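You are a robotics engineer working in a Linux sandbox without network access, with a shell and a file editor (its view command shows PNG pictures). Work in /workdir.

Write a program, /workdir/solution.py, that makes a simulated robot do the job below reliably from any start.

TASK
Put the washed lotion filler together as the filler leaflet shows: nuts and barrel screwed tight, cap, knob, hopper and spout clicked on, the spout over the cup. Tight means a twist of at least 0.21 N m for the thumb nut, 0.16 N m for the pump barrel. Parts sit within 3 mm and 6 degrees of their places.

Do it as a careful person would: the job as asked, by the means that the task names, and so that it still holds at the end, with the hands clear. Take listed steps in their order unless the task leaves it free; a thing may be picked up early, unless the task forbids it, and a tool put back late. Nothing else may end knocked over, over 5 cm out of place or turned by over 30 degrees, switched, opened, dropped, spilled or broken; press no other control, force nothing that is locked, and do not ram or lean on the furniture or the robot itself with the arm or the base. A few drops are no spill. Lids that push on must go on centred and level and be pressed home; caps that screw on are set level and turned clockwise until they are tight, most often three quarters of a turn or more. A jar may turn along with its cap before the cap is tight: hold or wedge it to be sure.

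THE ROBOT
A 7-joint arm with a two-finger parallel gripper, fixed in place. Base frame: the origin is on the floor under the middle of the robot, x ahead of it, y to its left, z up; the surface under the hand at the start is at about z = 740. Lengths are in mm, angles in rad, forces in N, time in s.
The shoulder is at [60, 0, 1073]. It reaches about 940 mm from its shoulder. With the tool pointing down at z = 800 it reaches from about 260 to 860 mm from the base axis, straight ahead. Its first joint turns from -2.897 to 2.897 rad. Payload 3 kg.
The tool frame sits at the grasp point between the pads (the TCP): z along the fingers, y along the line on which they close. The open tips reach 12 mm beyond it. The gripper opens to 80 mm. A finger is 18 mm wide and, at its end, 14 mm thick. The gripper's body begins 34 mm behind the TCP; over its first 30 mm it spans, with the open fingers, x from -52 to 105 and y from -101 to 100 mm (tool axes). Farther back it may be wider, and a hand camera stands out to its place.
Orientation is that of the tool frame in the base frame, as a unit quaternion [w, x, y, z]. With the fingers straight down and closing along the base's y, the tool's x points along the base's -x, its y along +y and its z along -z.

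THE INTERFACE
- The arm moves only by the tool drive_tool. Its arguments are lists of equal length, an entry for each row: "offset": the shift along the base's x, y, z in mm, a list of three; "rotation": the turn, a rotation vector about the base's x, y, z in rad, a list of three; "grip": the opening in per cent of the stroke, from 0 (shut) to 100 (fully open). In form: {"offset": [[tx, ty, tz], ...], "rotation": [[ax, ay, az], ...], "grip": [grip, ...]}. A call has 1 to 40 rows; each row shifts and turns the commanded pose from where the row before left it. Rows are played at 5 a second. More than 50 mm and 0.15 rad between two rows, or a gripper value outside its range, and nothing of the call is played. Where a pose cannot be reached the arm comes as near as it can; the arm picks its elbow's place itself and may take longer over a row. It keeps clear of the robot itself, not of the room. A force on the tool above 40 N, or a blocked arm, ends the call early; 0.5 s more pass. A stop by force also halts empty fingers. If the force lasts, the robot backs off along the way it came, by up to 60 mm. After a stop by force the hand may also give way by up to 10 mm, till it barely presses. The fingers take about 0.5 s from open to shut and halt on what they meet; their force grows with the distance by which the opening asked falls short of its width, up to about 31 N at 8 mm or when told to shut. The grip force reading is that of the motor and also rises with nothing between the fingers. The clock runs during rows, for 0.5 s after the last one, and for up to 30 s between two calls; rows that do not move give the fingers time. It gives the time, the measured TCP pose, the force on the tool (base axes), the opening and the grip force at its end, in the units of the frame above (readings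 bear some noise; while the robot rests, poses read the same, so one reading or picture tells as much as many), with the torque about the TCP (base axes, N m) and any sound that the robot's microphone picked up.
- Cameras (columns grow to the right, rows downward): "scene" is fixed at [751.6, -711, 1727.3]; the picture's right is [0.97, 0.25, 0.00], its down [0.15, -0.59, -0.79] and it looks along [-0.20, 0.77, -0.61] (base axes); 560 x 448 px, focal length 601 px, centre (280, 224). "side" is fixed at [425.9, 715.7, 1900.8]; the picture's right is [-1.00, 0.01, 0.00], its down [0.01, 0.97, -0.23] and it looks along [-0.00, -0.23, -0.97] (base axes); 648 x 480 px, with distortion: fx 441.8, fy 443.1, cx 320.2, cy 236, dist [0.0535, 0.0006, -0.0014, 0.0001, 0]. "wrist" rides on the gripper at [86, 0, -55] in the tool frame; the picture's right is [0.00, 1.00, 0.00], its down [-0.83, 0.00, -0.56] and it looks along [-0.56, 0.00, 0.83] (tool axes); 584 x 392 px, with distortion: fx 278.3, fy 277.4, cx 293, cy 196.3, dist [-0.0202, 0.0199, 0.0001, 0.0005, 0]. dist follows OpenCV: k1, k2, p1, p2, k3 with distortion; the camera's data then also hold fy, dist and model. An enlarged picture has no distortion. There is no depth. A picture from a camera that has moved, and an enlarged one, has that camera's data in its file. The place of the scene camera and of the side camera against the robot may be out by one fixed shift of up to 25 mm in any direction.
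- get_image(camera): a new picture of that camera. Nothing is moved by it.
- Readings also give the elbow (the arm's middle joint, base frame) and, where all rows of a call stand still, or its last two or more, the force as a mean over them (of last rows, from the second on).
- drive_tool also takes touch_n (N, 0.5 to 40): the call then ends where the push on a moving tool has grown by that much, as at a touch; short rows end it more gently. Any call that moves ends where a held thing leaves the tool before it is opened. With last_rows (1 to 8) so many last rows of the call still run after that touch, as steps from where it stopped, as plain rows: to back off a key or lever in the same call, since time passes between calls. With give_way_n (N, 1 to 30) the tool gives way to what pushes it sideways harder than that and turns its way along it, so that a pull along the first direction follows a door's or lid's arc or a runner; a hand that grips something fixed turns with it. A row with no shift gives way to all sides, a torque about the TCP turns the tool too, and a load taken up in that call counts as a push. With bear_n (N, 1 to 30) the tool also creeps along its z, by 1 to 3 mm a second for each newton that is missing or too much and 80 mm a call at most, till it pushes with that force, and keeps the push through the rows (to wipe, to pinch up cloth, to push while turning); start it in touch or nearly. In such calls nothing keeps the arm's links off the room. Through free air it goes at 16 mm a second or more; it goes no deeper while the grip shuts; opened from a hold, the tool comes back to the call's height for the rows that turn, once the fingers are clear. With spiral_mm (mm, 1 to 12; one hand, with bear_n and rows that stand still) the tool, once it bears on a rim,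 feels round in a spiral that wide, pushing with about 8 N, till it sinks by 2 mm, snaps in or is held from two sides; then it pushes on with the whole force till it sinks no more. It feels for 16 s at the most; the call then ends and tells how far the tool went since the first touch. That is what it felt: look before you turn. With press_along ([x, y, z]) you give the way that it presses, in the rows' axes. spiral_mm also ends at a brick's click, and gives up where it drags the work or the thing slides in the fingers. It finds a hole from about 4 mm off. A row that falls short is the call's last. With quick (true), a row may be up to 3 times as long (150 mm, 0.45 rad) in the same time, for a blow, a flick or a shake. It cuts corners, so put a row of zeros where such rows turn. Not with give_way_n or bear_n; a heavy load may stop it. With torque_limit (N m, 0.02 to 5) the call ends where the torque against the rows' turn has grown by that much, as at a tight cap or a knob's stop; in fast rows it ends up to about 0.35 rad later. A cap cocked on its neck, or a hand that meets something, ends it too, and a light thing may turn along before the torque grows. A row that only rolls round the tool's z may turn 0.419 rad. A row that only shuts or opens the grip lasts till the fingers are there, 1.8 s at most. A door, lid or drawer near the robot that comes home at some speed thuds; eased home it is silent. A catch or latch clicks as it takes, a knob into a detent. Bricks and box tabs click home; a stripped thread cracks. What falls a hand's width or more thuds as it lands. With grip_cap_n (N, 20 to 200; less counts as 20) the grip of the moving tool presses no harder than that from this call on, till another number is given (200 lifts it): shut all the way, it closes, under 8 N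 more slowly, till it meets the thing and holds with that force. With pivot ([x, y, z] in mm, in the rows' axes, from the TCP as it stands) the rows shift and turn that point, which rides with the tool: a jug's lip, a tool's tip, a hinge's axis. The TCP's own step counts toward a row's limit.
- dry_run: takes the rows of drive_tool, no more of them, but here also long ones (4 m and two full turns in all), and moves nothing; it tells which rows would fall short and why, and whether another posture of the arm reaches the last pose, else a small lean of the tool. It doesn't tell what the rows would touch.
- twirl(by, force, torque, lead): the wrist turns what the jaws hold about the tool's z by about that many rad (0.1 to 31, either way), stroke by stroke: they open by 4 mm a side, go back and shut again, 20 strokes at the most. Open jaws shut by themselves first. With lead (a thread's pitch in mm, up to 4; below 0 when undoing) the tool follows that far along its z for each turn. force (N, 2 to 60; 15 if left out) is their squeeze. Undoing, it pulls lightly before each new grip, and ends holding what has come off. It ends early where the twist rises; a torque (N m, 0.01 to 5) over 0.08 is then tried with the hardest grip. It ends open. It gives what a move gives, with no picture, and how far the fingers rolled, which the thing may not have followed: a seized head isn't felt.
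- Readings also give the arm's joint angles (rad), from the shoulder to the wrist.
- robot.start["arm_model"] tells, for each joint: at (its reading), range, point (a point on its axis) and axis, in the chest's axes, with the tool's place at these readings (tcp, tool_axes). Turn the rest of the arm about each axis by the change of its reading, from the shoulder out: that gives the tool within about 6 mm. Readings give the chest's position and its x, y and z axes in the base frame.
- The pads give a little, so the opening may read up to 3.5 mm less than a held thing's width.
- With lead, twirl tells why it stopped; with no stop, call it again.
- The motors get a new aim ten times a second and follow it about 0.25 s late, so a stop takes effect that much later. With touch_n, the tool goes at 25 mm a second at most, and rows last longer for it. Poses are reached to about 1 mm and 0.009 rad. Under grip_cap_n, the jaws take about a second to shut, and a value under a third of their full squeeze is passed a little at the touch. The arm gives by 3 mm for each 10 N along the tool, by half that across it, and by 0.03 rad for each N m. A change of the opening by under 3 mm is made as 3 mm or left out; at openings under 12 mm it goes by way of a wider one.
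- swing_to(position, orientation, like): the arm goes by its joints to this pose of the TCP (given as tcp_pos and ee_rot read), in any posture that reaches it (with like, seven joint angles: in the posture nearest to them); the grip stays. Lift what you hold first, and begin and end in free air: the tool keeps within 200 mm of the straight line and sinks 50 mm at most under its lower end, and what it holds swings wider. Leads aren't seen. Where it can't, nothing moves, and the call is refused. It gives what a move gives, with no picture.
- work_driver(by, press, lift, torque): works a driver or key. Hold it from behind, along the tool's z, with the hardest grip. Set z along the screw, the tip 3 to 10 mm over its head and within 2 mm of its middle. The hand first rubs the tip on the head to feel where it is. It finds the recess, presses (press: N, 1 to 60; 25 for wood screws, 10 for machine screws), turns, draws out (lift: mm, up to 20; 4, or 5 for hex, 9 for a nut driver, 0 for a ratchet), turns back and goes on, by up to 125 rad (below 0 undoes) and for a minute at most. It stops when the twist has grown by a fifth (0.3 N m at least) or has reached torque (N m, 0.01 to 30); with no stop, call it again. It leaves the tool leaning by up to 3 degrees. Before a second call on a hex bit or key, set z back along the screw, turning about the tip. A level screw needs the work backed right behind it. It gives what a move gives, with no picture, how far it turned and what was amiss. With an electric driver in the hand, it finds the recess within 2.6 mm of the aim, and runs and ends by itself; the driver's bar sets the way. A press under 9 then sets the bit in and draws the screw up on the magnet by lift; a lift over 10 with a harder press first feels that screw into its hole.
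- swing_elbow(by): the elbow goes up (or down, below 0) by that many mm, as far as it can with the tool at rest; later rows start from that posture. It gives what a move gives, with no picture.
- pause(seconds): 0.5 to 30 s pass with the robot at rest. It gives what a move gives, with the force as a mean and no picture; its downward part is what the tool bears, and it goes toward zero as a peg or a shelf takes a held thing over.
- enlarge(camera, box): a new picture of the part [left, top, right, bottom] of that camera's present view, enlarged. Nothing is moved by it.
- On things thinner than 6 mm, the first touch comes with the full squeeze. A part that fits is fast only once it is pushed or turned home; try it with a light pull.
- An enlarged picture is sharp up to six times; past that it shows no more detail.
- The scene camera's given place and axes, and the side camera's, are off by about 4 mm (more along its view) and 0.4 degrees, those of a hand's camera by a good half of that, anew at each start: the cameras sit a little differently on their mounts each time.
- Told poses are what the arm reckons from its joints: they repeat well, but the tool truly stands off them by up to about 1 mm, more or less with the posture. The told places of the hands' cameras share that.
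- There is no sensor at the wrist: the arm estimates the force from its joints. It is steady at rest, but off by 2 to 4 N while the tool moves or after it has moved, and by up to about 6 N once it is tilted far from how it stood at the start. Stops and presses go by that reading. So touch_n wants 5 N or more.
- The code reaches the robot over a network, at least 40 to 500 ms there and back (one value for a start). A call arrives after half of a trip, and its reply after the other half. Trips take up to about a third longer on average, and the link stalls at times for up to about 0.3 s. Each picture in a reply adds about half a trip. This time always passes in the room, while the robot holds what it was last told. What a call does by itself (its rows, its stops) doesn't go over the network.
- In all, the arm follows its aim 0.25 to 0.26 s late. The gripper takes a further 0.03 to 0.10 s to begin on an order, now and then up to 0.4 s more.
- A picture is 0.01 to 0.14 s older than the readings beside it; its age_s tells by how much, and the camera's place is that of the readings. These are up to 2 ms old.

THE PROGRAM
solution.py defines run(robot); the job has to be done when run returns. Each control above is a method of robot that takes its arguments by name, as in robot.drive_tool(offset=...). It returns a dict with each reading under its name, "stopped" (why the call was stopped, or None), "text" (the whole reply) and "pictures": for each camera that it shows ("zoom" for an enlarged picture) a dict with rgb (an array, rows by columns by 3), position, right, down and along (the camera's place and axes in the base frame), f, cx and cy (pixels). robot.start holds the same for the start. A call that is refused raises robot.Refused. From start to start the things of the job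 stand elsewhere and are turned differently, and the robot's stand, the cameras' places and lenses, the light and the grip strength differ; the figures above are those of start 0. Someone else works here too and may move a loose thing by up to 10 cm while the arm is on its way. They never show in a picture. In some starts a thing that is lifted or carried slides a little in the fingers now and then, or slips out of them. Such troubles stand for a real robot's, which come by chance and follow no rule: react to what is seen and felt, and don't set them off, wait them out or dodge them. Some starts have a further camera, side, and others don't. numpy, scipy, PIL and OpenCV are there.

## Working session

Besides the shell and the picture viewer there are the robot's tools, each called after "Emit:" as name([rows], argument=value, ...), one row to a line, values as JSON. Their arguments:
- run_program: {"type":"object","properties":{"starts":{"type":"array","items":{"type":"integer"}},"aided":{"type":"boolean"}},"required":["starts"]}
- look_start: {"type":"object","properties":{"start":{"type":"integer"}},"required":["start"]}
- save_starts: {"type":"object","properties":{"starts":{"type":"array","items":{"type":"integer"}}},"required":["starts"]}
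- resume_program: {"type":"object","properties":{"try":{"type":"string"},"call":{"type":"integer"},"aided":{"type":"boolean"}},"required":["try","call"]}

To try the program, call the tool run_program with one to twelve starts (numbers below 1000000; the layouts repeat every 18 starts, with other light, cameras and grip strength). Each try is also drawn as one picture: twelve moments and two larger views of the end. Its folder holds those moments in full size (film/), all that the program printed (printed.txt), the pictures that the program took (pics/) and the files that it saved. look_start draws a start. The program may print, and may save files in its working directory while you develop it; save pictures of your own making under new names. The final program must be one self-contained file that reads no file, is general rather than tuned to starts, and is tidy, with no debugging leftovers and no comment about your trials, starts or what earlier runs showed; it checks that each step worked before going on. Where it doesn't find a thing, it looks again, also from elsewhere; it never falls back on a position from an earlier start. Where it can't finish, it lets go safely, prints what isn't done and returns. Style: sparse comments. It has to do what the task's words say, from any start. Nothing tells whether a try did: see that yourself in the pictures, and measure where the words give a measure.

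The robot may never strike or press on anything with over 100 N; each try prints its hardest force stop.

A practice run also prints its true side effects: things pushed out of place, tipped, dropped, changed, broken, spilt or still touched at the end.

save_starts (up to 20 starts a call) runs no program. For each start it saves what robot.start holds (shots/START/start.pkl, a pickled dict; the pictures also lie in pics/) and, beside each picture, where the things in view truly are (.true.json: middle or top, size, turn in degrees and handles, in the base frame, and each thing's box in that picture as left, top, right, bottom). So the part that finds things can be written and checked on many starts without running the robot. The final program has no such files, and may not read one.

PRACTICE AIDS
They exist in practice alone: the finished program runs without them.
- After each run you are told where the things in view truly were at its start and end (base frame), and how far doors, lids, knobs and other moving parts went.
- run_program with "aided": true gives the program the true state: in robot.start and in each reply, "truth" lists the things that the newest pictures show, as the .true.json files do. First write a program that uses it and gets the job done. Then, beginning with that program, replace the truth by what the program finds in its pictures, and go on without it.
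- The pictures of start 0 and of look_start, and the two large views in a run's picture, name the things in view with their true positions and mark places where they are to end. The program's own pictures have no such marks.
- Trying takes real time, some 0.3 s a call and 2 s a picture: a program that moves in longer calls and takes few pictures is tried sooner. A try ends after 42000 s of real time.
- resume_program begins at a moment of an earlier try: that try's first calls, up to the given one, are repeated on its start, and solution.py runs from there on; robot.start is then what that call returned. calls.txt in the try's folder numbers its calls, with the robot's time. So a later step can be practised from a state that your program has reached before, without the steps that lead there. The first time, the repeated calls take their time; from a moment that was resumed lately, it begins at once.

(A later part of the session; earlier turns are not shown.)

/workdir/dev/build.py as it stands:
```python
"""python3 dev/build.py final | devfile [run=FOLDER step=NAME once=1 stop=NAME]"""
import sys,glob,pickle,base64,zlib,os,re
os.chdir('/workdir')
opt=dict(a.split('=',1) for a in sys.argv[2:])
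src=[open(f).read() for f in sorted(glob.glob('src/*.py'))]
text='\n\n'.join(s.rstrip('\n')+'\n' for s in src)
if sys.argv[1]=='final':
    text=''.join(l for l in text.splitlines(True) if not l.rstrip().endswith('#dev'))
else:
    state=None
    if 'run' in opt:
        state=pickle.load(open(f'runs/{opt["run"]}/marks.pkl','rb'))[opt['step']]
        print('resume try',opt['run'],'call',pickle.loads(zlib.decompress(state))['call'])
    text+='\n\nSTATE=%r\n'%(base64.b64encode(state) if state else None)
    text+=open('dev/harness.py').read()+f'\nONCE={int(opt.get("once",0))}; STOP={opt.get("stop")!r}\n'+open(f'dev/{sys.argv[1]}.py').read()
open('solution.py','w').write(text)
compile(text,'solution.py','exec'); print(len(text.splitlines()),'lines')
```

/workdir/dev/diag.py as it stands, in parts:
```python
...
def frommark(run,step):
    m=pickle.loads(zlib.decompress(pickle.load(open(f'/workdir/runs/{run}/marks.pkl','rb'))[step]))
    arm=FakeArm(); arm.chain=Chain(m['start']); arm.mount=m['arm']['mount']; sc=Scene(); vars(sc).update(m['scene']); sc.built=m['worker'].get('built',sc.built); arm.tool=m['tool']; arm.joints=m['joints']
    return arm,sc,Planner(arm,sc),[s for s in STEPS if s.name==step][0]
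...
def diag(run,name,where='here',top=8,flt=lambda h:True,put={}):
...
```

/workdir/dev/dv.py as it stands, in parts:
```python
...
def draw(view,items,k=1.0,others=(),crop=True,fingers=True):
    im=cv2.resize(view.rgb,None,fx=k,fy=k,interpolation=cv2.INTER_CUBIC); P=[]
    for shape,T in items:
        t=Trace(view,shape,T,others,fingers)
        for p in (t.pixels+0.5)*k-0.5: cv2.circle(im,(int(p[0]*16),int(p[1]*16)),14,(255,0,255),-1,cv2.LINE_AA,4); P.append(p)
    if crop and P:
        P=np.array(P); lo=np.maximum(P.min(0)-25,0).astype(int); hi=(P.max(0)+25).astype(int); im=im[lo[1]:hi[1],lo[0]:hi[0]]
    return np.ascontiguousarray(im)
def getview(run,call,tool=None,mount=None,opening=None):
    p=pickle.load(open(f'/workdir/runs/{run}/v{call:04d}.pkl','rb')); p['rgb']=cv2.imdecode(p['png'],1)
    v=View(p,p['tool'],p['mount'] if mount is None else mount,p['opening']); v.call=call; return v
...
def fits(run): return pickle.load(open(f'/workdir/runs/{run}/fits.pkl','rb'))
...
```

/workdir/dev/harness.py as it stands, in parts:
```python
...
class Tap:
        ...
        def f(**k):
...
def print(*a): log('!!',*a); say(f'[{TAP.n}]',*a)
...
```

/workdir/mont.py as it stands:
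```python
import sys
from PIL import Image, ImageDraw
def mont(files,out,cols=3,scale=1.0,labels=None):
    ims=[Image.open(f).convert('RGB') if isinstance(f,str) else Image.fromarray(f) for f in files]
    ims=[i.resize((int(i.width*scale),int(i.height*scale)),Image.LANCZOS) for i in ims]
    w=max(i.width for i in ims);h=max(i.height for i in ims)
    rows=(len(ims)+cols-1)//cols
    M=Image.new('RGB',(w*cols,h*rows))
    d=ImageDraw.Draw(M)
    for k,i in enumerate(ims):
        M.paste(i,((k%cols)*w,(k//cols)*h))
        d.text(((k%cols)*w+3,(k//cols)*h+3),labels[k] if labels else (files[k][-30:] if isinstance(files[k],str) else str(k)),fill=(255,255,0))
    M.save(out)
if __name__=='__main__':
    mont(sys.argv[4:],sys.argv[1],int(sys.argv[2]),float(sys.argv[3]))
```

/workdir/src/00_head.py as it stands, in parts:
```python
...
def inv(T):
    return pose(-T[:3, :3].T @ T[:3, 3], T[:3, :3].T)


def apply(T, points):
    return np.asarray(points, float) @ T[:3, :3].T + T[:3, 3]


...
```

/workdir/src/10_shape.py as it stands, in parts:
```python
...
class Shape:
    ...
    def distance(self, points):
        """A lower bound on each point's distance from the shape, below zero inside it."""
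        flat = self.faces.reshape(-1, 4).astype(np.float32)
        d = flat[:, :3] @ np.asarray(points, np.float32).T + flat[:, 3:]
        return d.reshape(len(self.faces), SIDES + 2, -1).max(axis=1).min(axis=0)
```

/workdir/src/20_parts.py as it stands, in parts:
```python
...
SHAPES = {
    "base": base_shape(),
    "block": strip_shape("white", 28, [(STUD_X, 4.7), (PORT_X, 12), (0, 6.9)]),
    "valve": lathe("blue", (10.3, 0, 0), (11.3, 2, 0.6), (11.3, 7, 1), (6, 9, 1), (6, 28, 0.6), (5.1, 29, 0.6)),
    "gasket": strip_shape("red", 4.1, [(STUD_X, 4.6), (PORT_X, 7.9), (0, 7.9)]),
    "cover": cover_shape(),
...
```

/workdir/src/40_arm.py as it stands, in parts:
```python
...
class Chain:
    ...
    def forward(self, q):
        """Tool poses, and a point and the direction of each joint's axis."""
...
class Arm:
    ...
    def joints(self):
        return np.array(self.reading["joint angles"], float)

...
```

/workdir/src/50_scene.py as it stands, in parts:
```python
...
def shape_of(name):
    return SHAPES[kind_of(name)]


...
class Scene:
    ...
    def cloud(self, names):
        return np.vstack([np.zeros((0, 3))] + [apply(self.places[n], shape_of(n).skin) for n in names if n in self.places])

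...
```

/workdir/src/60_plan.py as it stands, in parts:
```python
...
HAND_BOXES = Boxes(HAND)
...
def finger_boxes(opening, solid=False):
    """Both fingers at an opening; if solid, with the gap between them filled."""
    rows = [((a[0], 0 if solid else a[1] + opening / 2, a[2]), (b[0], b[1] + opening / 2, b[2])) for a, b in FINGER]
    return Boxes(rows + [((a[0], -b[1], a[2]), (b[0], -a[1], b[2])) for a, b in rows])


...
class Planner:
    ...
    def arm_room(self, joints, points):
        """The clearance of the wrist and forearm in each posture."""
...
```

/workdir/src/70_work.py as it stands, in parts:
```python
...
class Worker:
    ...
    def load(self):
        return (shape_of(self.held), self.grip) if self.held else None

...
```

```bash
cd /workdir && cat dev/p.sh; awk -F'[][ ]' '$2>=584 && $2<=615' runs/036_start44/log.txt | cut -c1-260; echo; awk -F'[][ ]' '$2>=628 && $2<=660' runs/036_start60/log.txt | cut -c1-260
```

```text
#!/bin/bash
# print a run's log compactly: p.sh run [from-pattern] [to-pattern]
sed 's/the force on the tool changed by as much.*/TOUCH/; s/ft_force/F/; s/ft_torque/M/; s/  */ /g; s/\[ /[/g' /workdir/runs/$1/log.txt | cut -c1-${W:-200} | sed -n "/${2:-.}/,/${3:-ZZZZ}/p"
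[585 1595s] travel [ 302.67  471.16 1080.  ] tops [ 911. 1080.] miss [1.47 0.18] astray 19
[586 1598s] plan spout merit 0.09 seat (array([  0.  , -49.4 ,  59.16]), 0.2, [12.0, 12.0], [0.09])
[587 1602s] travel [275.22 588.13 929.48] tops [1070.  929.] miss [0.62 0.3 ] astray 12
[588 1602s]   sight spout [311.92 536.46 796.19] z[-1.76  6.38 99.78] yaw-145.0 moved [-0.43  0.19 -0.36] score 0.74 seen 1.00
[590 1606s]   sight spout [312.05 536.27 795.63] z[-2.04  7.02 99.73] yaw-144.9 moved [ 0.13 -0.19 -0.56] score 0.70 seen 1.00
[591 1608s]   trim [-0.23 -0.03 -0.03] [-2.52  3.97 -1.3 ]
[593 1612s]   gripped spout 7.8 31.8 off [-0.64 -0.83  0.27] [ 0.46  1.2  -0.07]
[595 1615s]   in hand spout [ 0.35 -0.03  0.43] [ 1.47 -0.41  0.43] score 0.90 seen 0.88
[598 1631s] travel [373.49 552.3  889.42] tops [1046. 1046.] miss [0.95 0.74] astray 17
[602 1642s]    > drive_tool {'touch_n': 15} | ft_force: [1.7, -1.3, -0.9] opening: 7.8 stopped in row 26: the force on the tool changed by as much as was asked; the commanded pose now lies on the row's line, as far along as the tool got
[602 1642s] !! spout: the arm stopped on its way: stopped in row 26: the force on the tool changed by as much as was asked; the commanded pose now lies on the row's line, as far along as the tool got
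[606 1659s] travel [282.51 580.64 886.97] tops [1047. 1047.] miss [4.25 0.58] astray 9
[607 1661s]   trim [-4.09  0.78  0.  ] [ 0.86 -2.48  0.  ]
[608 1662s]   trim [-1.99  0.08  0.  ] [0.23 0.03 0.  ]
[609 1664s]   trim [-1.49  0.28  0.  ] [8.46 2.42 0.  ]
[610 1671s]    > drive_tool {'touch_n': 7} | ft_force: [0.5, -0.5, -0.5] opening: 8.4 stopped in row 32: the force on the tool changed by as much as was asked; the commanded pose now lies on the row's line, as far along as the tool got
[615 1682s] travel [ 232.14  509.62 1080.  ] tops [ 920. 1080.] miss [0.82 0.44] astray 1

[629 1565s] travel [ 510.39  230.43 1080.  ] tops [ 911. 1080.] miss [1.34 0.31] astray 57
[630 1568s] plan spout merit 0.09 seat (array([  0.  , -49.4 ,  59.16]), 0.2, [12.0, 12.0], [0.09])
[631 1572s] travel [521.66 331.09 929.29] tops [1069.  929.] miss [0.96 0.29] astray 10
[632 1572s]   sight spout [529.8  267.61 796.33] z[-2.15  6.69 99.75] yaw-172.2 moved [-0.24  0.58 -0.44] score 0.85 seen 1.00
[634 1576s]   sight spout [529.85 267.64 795.88] z[-2.17  7.55 99.69] yaw-172.3 moved [ 0.04  0.04 -0.45] score 0.84 seen 1.00
[635 1578s]   trim [-0.72  0.27 -0.11] [-1.33  1.11 -0.38]
[636 1580s]   trim [ 0.06  0.27 -0.07] [-2.58  2.22 -0.75]
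[638 1583s]   gripped spout 7.7 36.9 off [-0.01 -0.45  0.15] [-2.29  0.26  0.05]
[640 1585s]   in hand spout [-0.17 -0.03  0.25] [ 1.   -0.3  -0.08] score 0.94 seen 0.87
[643 1600s] travel [591.66 251.81 889.6 ] tops [1027. 1027.] miss [1.2  0.65] astray 13
[647 1609s]    > drive_tool {'touch_n': 15} | ft_force: [-2.2, -1.6, -2.3] opening: 7.7 stopped in row 23: the force on the tool changed by as much as was asked; the commanded pose now lies on the row's line, as far along as the tool got
[647 1609s] !! spout: the arm stopped on its way: stopped in row 23: the force on the tool changed by as much as was asked; the commanded pose now lies on the row's line, as far along as the tool got
[651 1626s] travel [521.94 320.85 886.46] tops [1046. 1046.] miss [4.94 0.9 ] astray 7
[652 1627s]   trim [-3.74  2.96  0.  ] [ 2.79 -7.16  0.  ]
[653 1629s]   trim [-1.54  1.56  0.  ] [5.09 3.62 0.  ]
[654 1630s]   trim [-1.34  0.46  0.  ] [5.09 3.62 0.  ]
[655 1634s]    > drive_tool {'touch_n': 7} | ft_force: [-1.6, 0.6, -0.6] opening: 7.7 stopped in row 16: the force on the tool changed by as much as was asked; the commanded pose now lies on the row's line, as far along as the tool got
[657 1637s]    > drive_tool {} | ft_force: [-1.8, 0.5, 0.1] mean force: [-1.63, 0.3, -0.13] opening: 20.6 heard: thud
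[659 1642s] travel [ 467.8   307.84 1080.  ] tops [ 933. 1080.] miss [1.09 0.94] astray 3
[660 1648s] travel [-114.61  649.97 1100.  ] tops [1081. 1100.] miss [0.6  0.44] astray 50
```

```bash
cd /workdir && export OMP_NUM_THREADS=1 && sed -n '596,612p' runs/036_start44/calls.txt | cut -c1-250; cat > /tmp/a.py <<'E'
exec(open('/workdir/dev/diag.py').read())
for run,calls in (('036_start44',range(597,612)),('036_start60',range(642,657))):
    arm,sc,pl,st=frommark(run,'spout')
    J={n:q for n,_,q in pickle.load(open(f'/workdir/runs/{run}/joints.pkl','rb'))}
    F=fits(run); g=[f for f in F if f[0]=='hand' and f[1]=='spout'][-1]; grip=inv(g[3][0][1])@g[2]
    clouds={n:sc.cloud([n]) for n in sc.places if n!='spout'}; clouds['fence']=sc.fence
    for c in calls:
        if c not in J: continue
        q=np.array([J[c]]); T=arm.chain.forward(q)[0][0]
        hand=min((HAND_BOXES.distance(p,T),n) for n,p in clouds.items()); fw=min((finger_boxes(9).distance(p,T),n) for n,p in clouds.items())
        ar=min((pl.arm_room(q,p)[0],n) for n,p in clouds.items() if len(p))
        ld=min((SHAPES['spout'].distance(apply(inv(T@grip),p)).min(),n) for n,p in clouds.items() if len(p))
        print(run,c,T[:3,3].round(),T[:3,2].round(2),'hand %.1f %s'%hand,'fing %.1f %s'%fw,'arm %.1f %s'%ar,'load %.1f %s'%ld,q[0].round(2))
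E
python3 /tmp/a.py
```

```text
596 1617.9 s drive_tool
597 1623.4 s drive_tool
598 1631.1 s drive_tool
599 1631.5 s enlarge
600 1633.8 s drive_tool
601 1635.8 s drive_tool
602 1641.8 s drive_tool
603 1643.5 s drive_tool
604 1645.5 s drive_tool
605 1651.0 s drive_tool
606 1658.9 s drive_tool
607 1660.6 s drive_tool
608 1662.3 s drive_tool
609 1664.0 s drive_tool
610 1671.2 s drive_tool
611 1672.9 s drive_tool
612 1674.8 s drive_tool
036_start44 597 [ 373.  553. 1046.] [-0.18  0.1  -0.98] hand 25.0 barrel fing 25.0 barrel arm 25.0 barrel load 63.0 knob [ 1.17  0.3  -0.19  1.74  0.29  1.14  1.28]
036_start44 598 [373. 553. 889.] [-0.18  0.1  -0.98] hand 20.5 knob fing 25.0 barrel arm 25.0 barrel load 14.0 base [ 1.13  0.5  -0.13  1.86  0.37  0.83  1.18]
036_start44 600 [ 373.  553. 1047.] [-0.18  0.1  -0.98] hand 25.0 barrel fing 25.0 barrel arm 25.0 barrel load 64.7 knob [ 1.13  0.3  -0.14  1.74  0.28  1.14  1.3 ]
036_start44 601 [ 368.  467. 1047.] [-0.18  0.09 -0.98] hand 25.0 barrel fing 25.0 barrel arm 25.0 barrel load 34.6 knob [ 1.09  0.08 -0.16  2.04  0.24  1.08  1.23]
036_start44 602 [372. 467. 933.] [-0.18  0.1  -0.98] hand 25.0 barrel fing 25.0 barrel arm 25.0 barrel load 4.8 collar [ 1.13  0.24 -0.2   2.14  0.35  0.83  1.12]
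036_start44 603 [376. 466. 933.] [-0.18  0.1  -0.98] hand 25.0 barrel fing 25.0 barrel arm 25.0 barrel load 5.7 collar [ 1.13  0.25 -0.2   2.13  0.35  0.83  1.11]
036_start44 604 [ 381.  466. 1047.] [-0.18  0.1  -0.98] hand 25.0 barrel fing 25.0 barrel arm 25.0 barrel load 34.8 knob [ 1.11  0.1  -0.21  2.01  0.26  1.08  1.2 ]
036_start44 605 [ 286.  580. 1046.] [ 0.12 -0.24 -0.96] hand 25.0 barrel fing 25.0 barrel arm 25.0 barrel load 39.1 knob [ 1.18  0.37  0.1   1.61 -0.23  1.38 -0.85]
036_start44 606 [286. 580. 887.] [ 0.12 -0.25 -0.96] hand 25.0 barrel fing 25.0 barrel arm 25.0 barrel load 8.6 barrel [ 1.19  0.55  0.06  1.75 -0.26  1.06 -0.78]
036_start44 607 [286. 580. 879.] [ 0.12 -0.24 -0.96] hand 25.0 barrel fing 25.0 barrel arm 25.0 barrel load 8.0 barrel [ 1.19  0.56  0.06  1.75 -0.26  1.04 -0.78]
036_start44 608 [284. 580. 878.] [ 0.13 -0.24 -0.96] hand 24.9 knob fing 25.0 barrel arm 25.0 barrel load 8.7 barrel [ 1.19  0.56  0.06  1.76 -0.27  1.04 -0.78]
036_start44 609 [284. 580. 878.] [ 0.13 -0.25 -0.96] hand 25.0 barrel fing 25.0 barrel arm 25.0 barrel load 7.8 barrel [ 1.19  0.56  0.07  1.75 -0.27  1.05 -0.78]
036_start44 610 [282. 580. 804.] [ 0.13 -0.25 -0.96] hand 16.5 cap fing 2.1 cover arm 25.0 barrel load -11.3 valve 2 [ 1.2   0.7   0.06  1.74 -0.31  0.93 -0.73]
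036_start44 611 [282. 581. 806.] [ 0.13 -0.25 -0.96] hand 17.7 cap fing 3.3 cover arm 25.0 barrel load -11.5 valve 2 [ 1.19  0.7   0.06  1.74 -0.3   0.93 -0.74]
036_start60 642 [ 591.  252. 1027.] [-0.12  0.17 -0.98] hand 25.0 barrel fing 25.0 barrel arm 25.0 barrel load 45.7 knob [ 0.5   0.19 -0.12  1.94  0.25  1.08  1.17]
036_start60 643 [591. 252. 889.] [-0.12  0.17 -0.98] hand 21.3 knob fing 25.0 barrel arm 25.0 barrel load 14.3 base [ 0.52  0.39 -0.12  2.03  0.35  0.8   1.06]
036_start60 645 [ 590.  252. 1030.] [-0.12  0.17 -0.98] hand 25.0 barrel fing 25.0 barrel arm 25.0 barrel load 48.0 knob [ 0.52  0.18 -0.14  1.94  0.26  1.09  1.17]
036_start60 646 [ 546.  179. 1030.] [-0.12  0.17 -0.98] hand 25.0 barrel fing 25.0 barrel arm 25.0 barrel load 18.3 knob [ 0.48 -0.01 -0.18  2.18  0.22  1.05  1.09]
036_start60 647 [550. 177. 937.] [-0.11  0.17 -0.98] hand 25.0 barrel fing 25.0 barrel arm 25.0 barrel load 4.5 cap [ 0.46  0.14 -0.16  2.26  0.3   0.83  1.  ]
036_start60 648 [553. 173. 937.] [-0.12  0.17 -0.98] hand 25.0 barrel fing 25.0 barrel arm 25.0 barrel load 8.1 collar [ 0.45  0.15 -0.17  2.25  0.31  0.83  0.99]
036_start60 649 [ 557.  171. 1047.] [-0.12  0.18 -0.98] hand 25.0 barrel fing 25.0 barrel arm 25.0 barrel load 35.9 knob [ 0.44 -0.   -0.17  2.13  0.23  1.1   1.07]
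036_start60 650 [ 525.  319. 1047.] [ 0.03 -0.28 -0.96] hand 25.0 barrel fing 25.0 barrel arm 25.0 barrel load 39.7 knob [ 0.56  0.16  0.12  1.92 -0.27  1.24 -0.91]
036_start60 651 [525. 319. 888.] [ 0.03 -0.28 -0.96] hand 25.0 barrel fing 25.0 barrel arm 25.0 barrel load 8.9 barrel [ 0.6   0.38  0.06  2.04 -0.34  0.9  -0.81]
036_start60 652 [525. 319. 878.] [ 0.03 -0.28 -0.96] hand 22.8 knob fing 25.0 barrel arm 25.0 barrel load 9.0 barrel [ 0.6   0.39  0.06  2.04 -0.35  0.88 -0.8 ]
036_start60 653 [523. 320. 878.] [ 0.04 -0.28 -0.96] hand 20.8 knob fing 25.0 barrel arm 25.0 barrel load 8.5 barrel [ 0.6   0.39  0.06  2.05 -0.36  0.88 -0.79]
036_start60 654 [522. 321. 878.] [ 0.04 -0.28 -0.96] hand 20.3 knob fing 25.0 barrel arm 25.0 barrel load 8.6 barrel [ 0.6   0.39  0.06  2.05 -0.35  0.88 -0.79]
036_start60 655 [522. 321. 848.] [ 0.04 -0.28 -0.96] hand 19.5 knob fing 25.0 barrel arm 25.0 barrel load -9.2 cover [ 0.61  0.45  0.06  2.05 -0.38  0.83 -0.76]
036_start60 656 [522. 321. 848.] [ 0.04 -0.28 -0.96] hand 19.7 knob fing 25.0 barrel arm 25.0 barrel load -9.2 cover [ 0.61  0.45  0.06  2.05 -0.38  0.83 -0.77]
```

```bash
cd /workdir && export OMP_NUM_THREADS=1 && python3 dev/build.py final && W=150 python3 dev/brief.py 036_start43 036_start45 036_start52 036_start59 | cut -c1-180
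```

```text
1980 lines
##### 036_start43 layout 7
 153 gasket: confirm gasket [-0.77 0.58 5.95] [-0.41 -3.09 -0.04] score 0.94 seen 0.65
 153 gasket: confirm gasket [-0.77 0.58 5.95] [-0.41 -3.09 -0.04] score 0.94 seen 0.65
 153 gasket: !! gasket: the gasket does not sit in its place
 181 gasket: survey: stray [] missing []
 398 barrel: plan barrel merit 0.18 seat [0., 0., 78.], 1.3, [12.0, 12.0], [0.18]
 600 cup: target base [-56. 43. 50.] [32. -24. 50.] moved [0.4 0.07 0.16] yaw -52.45 score 0.64 seen 0.09
 612 spout: plan spout merit 0.05 via cover [433.97 497.12 796.49]  yaw97.6 [-4.36, 0.44, 23.09], 0.82, [12.0, 12.0], [0.28, 0.31, 0.2]
 636 spout: sink gap 11.43 off [-0.37 0.09] [-0.1 -1.1 0.9]
 642 spout: plan spout merit 0.08 via cover [433.62 497.57 796.61]  yaw-52.4 [0. , -49.4 , 59.16], 0.2, [12.0, 12.0], [0.25, 0.21]
 670 spout: sight spout [433.52 497.46 796.54] z[-1.77 -9.2 99.56] yaw-65.1 moved [-0.23 -0.32 -0.41] score 0.64 seen 0.88
 671 spout: plan spout merit 0.16 seat [3.94, 0.39, 23.51], 0.72, [12.0, 12.0], [0.16]
 674 spout: plan spout merit 0.19 seat [3.56, 2.56, 23.09], 0.82, [12.0, 12.0], [0.19]
 719 hopper: sight hopper [597.67 408.89 744.85] z[-0. -0. 100.] yaw-108.9 moved [4.5 -2.32 2.16] score 0.97 seen 1.00
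 777 lid: in hand lid [-0.05 -0. 3.1 ] [0.1 1.28 -0. ] score 0.87 seen 0.66
    nut 1:38rad nut 2:38rad barrel:12rad cap:19 knob:16 spout:14 hopper:12 lid:12(no) | end 794 calls 1805 s, cpu 77
##### 036_start45 layout 9
 31 : doubtful barrel 0.68 0.35 [726.98 329.36 763.76] z[-72.9 68.45 -0. ] yaw46.8
 33 block: plan block merit 0.00 seat None
 51 block: plan block merit 0.03 seat [-18. , 0. , 30.99], 0.6, [12.0, 12.0], [0.03]
 406 barrel: plan barrel merit 0.07 via None [58.27 695.7 763.8 ]  yaw-90.0 [-6., 0., 45.], 1.57, [12.0, 12.0], [0.14, 0.32]
 635 spout: plan spout merit 0.03 via None [555.05 270.15 757. ]  yaw90.0 [-7.96, -0.8 , 19.01], 1.57, [12.0, 12.0], [0.34, 0.1, 0.07]
 658 spout: plan spout merit 0.04 via cover [368.26 417.1 796.2 ]  yaw14.0 [-5.32, 0.53, 21.72], 1.1, [12.0, 12.0], [0.1, 0.07]
 689 spout: plan spout merit 0.07 seat [0. , -49.03, 59.26], 0.33, [12.0, 12.0], [0.07]
 738 spout: confirm spout [1.48 -0.36 -0.8 ] [-0.07 0.45 -5.29] score 0.92 seen 0.86
 738 spout: confirm spout [0.82 0.64 -1.24] [-0.43 0.44 -4.57] score 0.92 seen 0.86
 738 spout: !! spout: the spout is not home
 764 spout: survey: stray [] missing []
 766 spout: plan spout merit 0.05 seat [0. , -48.67, 59.41], 0.46, [12.0, 12.0], [0.05]
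 775 spout: HEARD  pop
    nut 1:39rad nut 2:38rad barrel:12rad cap:11 knob:10 spout:16 spout:16 hopper:16 lid:14(no) | end 893 calls 2057 s, cpu 95
##### 036_start52 layout 16
 33 block: plan block merit 0.14 seat [0., 0., 28.], 0.0, [12.0, 12.0], [0.14]
 148 gasket: sink gap 2.09 off [0.25 0. ] [-0.6 0. 6.3]
 153 gasket: confirm gasket [-0.34 -0.21 6.33] [-0.13 3.92 0.18] score 0.97 seen 0.68
 153 gasket: confirm gasket [-0.34 -0.21 6.33] [-0.13 3.92 0.18] score 0.97 seen 0.68
 153 gasket: !! gasket: the gasket does not sit in its place
 180 gasket: survey: stray [] missing []
 465 barrel: target cover [-68. -34. 20.] [22. 73. 20.] moved [-1.09 1.58 -0.03] yaw -54.18 score 0.55 seen 0.02
 465 barrel: !! barrel: the cover is not where it was
 501 barrel: survey: stray [] missing []
 521 barrel: target cover [0. 0. 20.] [-57. -51. 50.] moved [0. 0. 0.] yaw -55.06 score 0.04 seen 0.00
 521 barrel: !! barrel: the cover is not where it was
 557 barrel: survey: stray [] missing []
 577 barrel: target cover [-68. -34. 20.] [22. 73. 20.] moved [1.43 -0.91 0.21] yaw -55.06 score 0.57 seen 0.03
 577 barrel: !! barrel: the cover is not where it was
 613 barrel: survey: stray ['barrel'] missing [] barrel [551.51 338.24 763.78] z[97.81 -20.8 0. ] yaw-102.0
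 634 barrel: target cover [-68. -34. 20.] [22. 73. 20.] moved [-0.82 -0.57 0.1 ] yaw -55.06 score 0.18 seen 0.02
 634 barrel: !! barrel: the cover is not where it was
 672 barrel: survey: stray [] missing []
 875 cup: target base [-31. 26. 50.] [54. -45. 50.] moved [1.67 0.96 0.29] yaw -54.98 score 0.63 seen 0.09
 884 cup: sink gap 2.81 off [0.25 0.43] [0.5 -0.5 -0.1]
 889 spout: plan spout merit 0.02 via None [506.77 110.43 757.11]  yaw120.0 [7.96, 0.8 , 19.01], 1.57, [12.0, 12.0], [0.03, 0.06]
 912 spout: plan spout merit 0.04 via None [506.77 110.43 757.11]  yaw120.0 [5.97, 0.6 , 19. ], 1.57, [12.0, 12.0], [0.89, 0.06]
 930 spout: plan spout merit 0.04 via None [506.77 110.43 757.11]  yaw120.0 [5.97, 0.6 , 19. ], 1.57, [12.0, 12.0], [0.89, 0.06]
 947 spout: plan spout merit 0.05 seat [3.94, 0.39, 23.51], 0.72, [12.0, 12.0], [0.05]
 951 spout: sight spout [509.7 111.67 760.89] z[83.97 50.85 -19.06] yaw9.1 moved [2.9 1.42 4.14] score 0.53 seen 0.94
 951 spout: !! spout: the spout is not where it was
 977 spout: survey: stray ['spout'] missing [] spout [502.4 115.7 756.87] z[87.15 49.05 -0. ] yaw119.4
 979 spout: plan spout merit 0.10 seat [4.36, 0.44, 23.09], 0.82, [12.0, 12.0], [0.1]
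    nut 1:38rad nut 2:38rad barrel:12rad cap:15 knob:16 spout:9 hopper:12 lid:12(no) | end 1101 calls 2494 s, cpu 170
##### 036_start59 layout 5
 388 barrel: plan barrel merit 0.12 via None [413.77 465.1 763.88]  yaw-90.0 [0., 0., 45.], 1.57, [12.0, 12.0], [0.75, 0.33]
 412 barrel: sight barrel [411.03 460.83 763.55] z[100. 0.48 0. ] yaw90.3 moved [-2.44 -4.13 -0.5 ] score 0.84 seen 1.00
 604 cup: sink gap 3.03 off [-0.43 0.51] [-1.1 -2.5 -2.7]
 605 cup: sink gap 2.03 off [-0.73 0.31] [-0.8 -1. -0.3]
 607 cup: sink gap 1.64 off [-1.18 0.48] [-0.6 0.3 -1. ]
 618 cup: FORCE limit at 40 N drive_tool {'touch_n': 7} | ft_force: 
 618 cup: sink gap 2.00 off [-0.34 -0.03] [-0.9 -2.6 -1.4]
 619 cup: sink gap 2.00 off [-0.29 0.1 ] [0.2 -3.2 0.3]
 621 cup: sink gap 2.00 off [-0.31 -1.17] [0.4 -3.6 -2. ]
 635 cup: sink gap 4.44 off [0.39 -0.27] [0.3 -1.7 0.1]
 637 cup: sink gap 3.44 off [-0.22 -0.3 ] [-0.1 -2.4 0.5]
 639 cup: sink gap 3.43 off [-0.57 -0.36] [1.8 -0.9 -1.4]
 641 cup: !! cup: the cup does not go in
 678 cup: survey: stray [] missing []
 711 spout: plan spout merit 0.07 via None [465.12 -162.5 757.08]  yaw-30.0 [6.86, -18.61, 62.1 ], 1.57, [12.0, 12.0], [0.26, 0.15]
 726 spout: in hand spout [0.24 0.04 -2.17] [0.16 -11.3 -0.15] score 0.90 seen 0.75
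 735 spout: plan spout merit 0.09 seat [5.82, 0.58, 24.46], 0.82, [12.0, 12.0], [0.09]
    nut 1:39rad nut 2:40rad barrel:12rad cap:14 knob:16 spout:12 hopper:14 lid:13(no) | end 849 calls 2151 s, cpu 70
```

Emit:
run_program(starts=[75])

```text
start 75: the program ran to its end; ended at 1719 s after 769 calls; force stops 0; side effects: none; picture: runs/037_start75/film.png
truly, at the start (base frame, mm): filler base middle [405.0, 477.0, 777.0], turned -43.0 degrees; valve block middle [232.0, 771.0, 759.0], turned -45.0 degrees; check valve middle [9.0, 682.0, 759.0], turned 59.0 degrees; check valve middle [45.0, 633.0, 759.0], turned -45.0 degrees; gasket middle [122.0, 661.0, 755.0], turned -45.0 degrees; port cover middle [174.0, 732.0, 766.0], turned 137.0 degrees; piston middle [609.0, 258.0, 812.0], turned -45.0 degrees; dose collar middle [666.0, 165.0, 753.0], turned 88.0 degrees; drip cup middle [455.0, 251.0, 756.0], turned 57.0 degrees; hopper lid middle [540.0, 344.0, 760.0], turned 137.0 degrees; thumb nut middle [91.0, 611.0, 753.0], turned 120.0 degrees; thumb nut middle [250.0, 426.0, 748.0], turned -25.0 degrees; pump barrel middle [696.0, 281.0, 764.0], turned 47.0 degrees; barrel cap middle [531.0, 180.0, 754.0], turned -45.0 degrees; plunger knob middle [623.0, 135.0, 758.0], turned 25.0 degrees; spout middle [750.0, 225.0, 752.0], turned -151.0 degrees
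truly, at the end (base frame, mm): filler base middle [405.0, 476.0, 777.0], turned -42.0 degrees; valve block middle [432.0, 507.0, 765.0], turned -43.0 degrees; check valve middle [473.0, 469.0, 777.0], turned 9.0 degrees; check valve middle [392.0, 543.0, 777.0], turned -88.0 degrees; gasket middle [432.0, 506.0, 781.0], turned -42.0 degrees; port cover middle [432.0, 506.0, 796.0], turned -42.0 degrees; piston middle [431.0, 506.0, 872.0], turned -23.0 degrees; dose collar middle [431.0, 506.0, 902.0], turned 53.0 degrees; drip cup middle [421.0, 413.0, 762.0], turned 135.0 degrees; hopper lid middle [391.0, 544.0, 911.0], turned 47.0 degrees; thumb nut middle [506.0, 439.0, 801.0], turned 19.0 degrees; thumb nut middle [358.0, 573.0, 801.0], turned -11.0 degrees; pump barrel middle [432.0, 506.0, 841.0], turned -92.0 degrees; barrel cap middle [432.0, 506.0, 885.0], turned -6.0 degrees; plunger knob middle [431.0, 506.0, 939.0], turned 68.0 degrees; spout middle [449.0, 444.0, 827.0], turned -42.0 degrees
```

```bash
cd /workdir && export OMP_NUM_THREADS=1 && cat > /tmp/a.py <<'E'
exec(open('/workdir/dev/dv.py').read())
ims=[];lab=[]
for run,calls in (('036_start50',(474,)),('036_start52',(465,521,577)),('036_start59',(599,))):
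    F=fits(run)
    for f in F:
        if f[3] and any(v[0] in calls for v in f[3][-1:]):
            for v in f[3][-2:]:
                view=getview(run,*v); ims.append(draw(view,[(shape_of(f[1]),f[2])],1.0,crop=False)); lab.append(f'{run[-2:]} {v[0]} {f[1]}')
mont(ims,'/tmp/f.png',3,1.0,lab); print(lab)
E
python3 /tmp/a.py; awk -F'[][ ]' '$2>=585 && $2<=642' runs/036_start59/log.txt | sed 's/the force on the tool changed by as much.*/TOUCH/' | cut -c1-300
```

```text
['50 474 piston', '52 461 cover', '52 465 cover', '52 519 cover', '52 521 cover', '52 573 cover', '52 577 cover', '59 597 base', '59 599 base']
[585 1608s]   sight cup [453.34 -56.34 744.08] z[  0.   0. 100.] yaw86.7 moved [ 0.28  0.13 -0.9 ] score 0.97 seen 1.00
[587 1612s]   sight cup [453.36 -56.26 744.15] z[  0.   0. 100.] yaw86.7 moved [0.02 0.07 0.07] score 0.96 seen 1.00
[588 1614s]   trim [-0.74 -0.54  0.14] [-0.27  3.66  0.1 ]
[589 1616s]   trim [-0.    0.05  0.  ] [-0.27  3.66  0.1 ]
[591 1619s]   gripped cup 50.8 40.5 off [ 0.18 -0.74 -2.23] [-0.26 -0.81 -2.32]
[593 1622s]   in hand cup [ 0.   -0.03 -0.51] [-0.2   0.74 -0.04] score 0.92 seen 0.90
[596 1636s] travel [500.14 120.11 822.49] tops [937. 937.] miss [3.43 0.52] astray 6
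[598 1638s] travel [504.37  44.07 792.49] tops [816. 792.] miss [3.25 0.41] astray 39
[599 1638s]   base 0.46 -> 0.77 [ 0.16 -1.75  0.11] 0.42
[599 1638s]   target base [-28.  10.  50.] [-24. -66.  20.] moved [-1.39 -0.48  0.57] yaw -94.60 score 0.75 seen 0.17
[600 1641s] travel [527.32 109.07 793.06] tops [790. 793.] miss [3.07 0.45] astray 26
[601 1641s]   in hand cup [ 0.05  0.01 -0.03] [-0.06  0.07 -0.01] score 0.87 seen 0.90
[602 1643s]   trim [ 0.45 -0.18  0.  ] [-1.73  1.07  0.  ]
[604 1646s]    > drive_tool {'touch_n': 7} | ft_force: [-1.1, -2.5, -2.7] opening: 50.8 stopped in row 3: TOUCH
[604 1646s]   sink gap 3.03 off [-0.43  0.51] [-1.1 -2.5 -2.7]
[605 1648s]    > drive_tool {'touch_n': 12} | ft_force: [-0.8, -1.0, -0.3] opening: 50.8 stopped in row 5: TOUCH
[605 1648s]   sink gap 2.03 off [-0.73  0.31] [-0.8 -1.  -0.3]
[606 1665s]    > drive_tool {'bear_n': 9, 'spiral_mm': 3} | ft_force: [-5.8, -10.1, 5.5] mean force: [-1.6, -1.87, 5.68] opening: 50.8 the tool went since the first touch: [0.2, 0.4, -0.3]
[607 1666s]    > drive_tool {'touch_n': 12} | ft_force: [-0.6, 0.3, -1.0] opening: 50.8 stopped in row 4: TOUCH
[607 1666s]   sink gap 1.64 off [-1.18  0.48] [-0.6  0.3 -1. ]
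[610 1672s] travel [499.03 119.15 823.03] tops [799. 823.] miss [0.82 0.24] astray 12
[612 1674s] travel [503.81  43.15 793.03] tops [818. 793.] miss [0.62 0.24] astray 44
[613 1674s]   target base [-28.  10.  50.] [-23. -66.  20.] moved [-0.12  0.37 -0.33] yaw -94.60 score 0.77 seen 0.17
[614 1676s] travel [527.16 109.46 792.69] tops [793. 793.] miss [1.18 0.24] astray 33
[615 1676s]   in hand cup [-0.19  0.01 -0.15] [0.24 3.83 0.04] score 0.89 seen 0.94
[616 1678s]   trim [-0.06 -0.51  0.  ] [2.15 0.53 0.  ]
[618 1681s]    > drive_tool {'touch_n': 7} | ft_force: [-0.9, -2.6, -1.4] opening: 50.8 stopped in row 4: the force on the tool passed its limit at 40 N (the readings are from after the stop); the commanded pose is now the measured one
[618 1681s]   sink gap 2.00 off [-0.34 -0.03] [-0.9 -2.6 -1.4]
[619 1683s]    > drive_tool {'touch_n': 12} | ft_force: [0.2, -3.2, 0.3] opening: 50.8 stopped in row 4: TOUCH
[619 1683s]   sink gap 2.00 off [-0.29  0.1 ] [ 0.2 -3.2  0.3]
[620 1688s]    > drive_tool {'bear_n': 9, 'spiral_mm': 3} | ft_force: [-2.0, -2.0, -2.0] mean force: [-2.32, -2.55, 5.82] opening: 50.8 the tool went since the first touch: [-0.5, -1.4, 0.0] stopped in row 3: it sank and bears again, or is held from two sides; the commanded pose is now the measured 
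[621 1690s]    > drive_tool {'touch_n': 12} | ft_force: [0.4, -3.6, -2.0] opening: 50.8 stopped in row 4: TOUCH
[621 1690s]   sink gap 2.00 off [-0.31 -1.17] [ 0.4 -3.6 -2. ]
[625 1697s] travel [499.1  119.46 822.58] tops [811. 823.] miss [0.56 0.71] astray 22
[627 1699s] travel [475.62  53.51 792.58] tops [818. 793.] miss [0.54 0.71] astray 47
[628 1699s]   target base [-28.  10.  50.] [-52. -56.  20.] moved [-0.15  0.3  -0.37] yaw -94.60 score 0.77 seen 0.17
[631 1706s] travel [527.21 109.7  792.21] tops [832. 832.] miss [0.59 0.71] astray 40
[632 1706s]   in hand cup [ 0.16  0.05 -0.77] [-0.08 -2.49 -0.01] score 0.77 seen 0.87
[633 1708s]   trim [-0.48 -0.11  0.  ] [-1.56  0.6   0.  ]
[635 1710s]    > drive_tool {'touch_n': 7} | ft_force: [0.3, -1.7, 0.1] opening: 50.8 stopped in row 3: TOUCH
[635 1710s]   sink gap 4.44 off [ 0.39 -0.27] [ 0.3 -1.7  0.1]
[637 1713s]    > drive_tool {'touch_n': 12} | ft_force: [-0.1, -2.4, 0.5] opening: 50.8 stopped in row 5: TOUCH
[637 1713s]   sink gap 3.44 off [-0.22 -0.3 ] [-0.1 -2.4  0.5]
[638 1730s]    > drive_tool {'bear_n': 9, 'spiral_mm': 3} | ft_force: [-1.4, 1.1, 6.4] mean force: [-1.21, -1.47, 5.29] opening: 50.8 the tool went since the first touch: [-0.6, 0.2, 0.0]
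[639 1732s]    > drive_tool {'touch_n': 12} | ft_force: [1.8, -0.9, -1.4] opening: 50.8 stopped in row 5: TOUCH
[639 1732s]   sink gap 3.43 off [-0.57 -0.36] [ 1.8 -0.9 -1.4]
[641 1735s] !! cup: the cup does not go in
```

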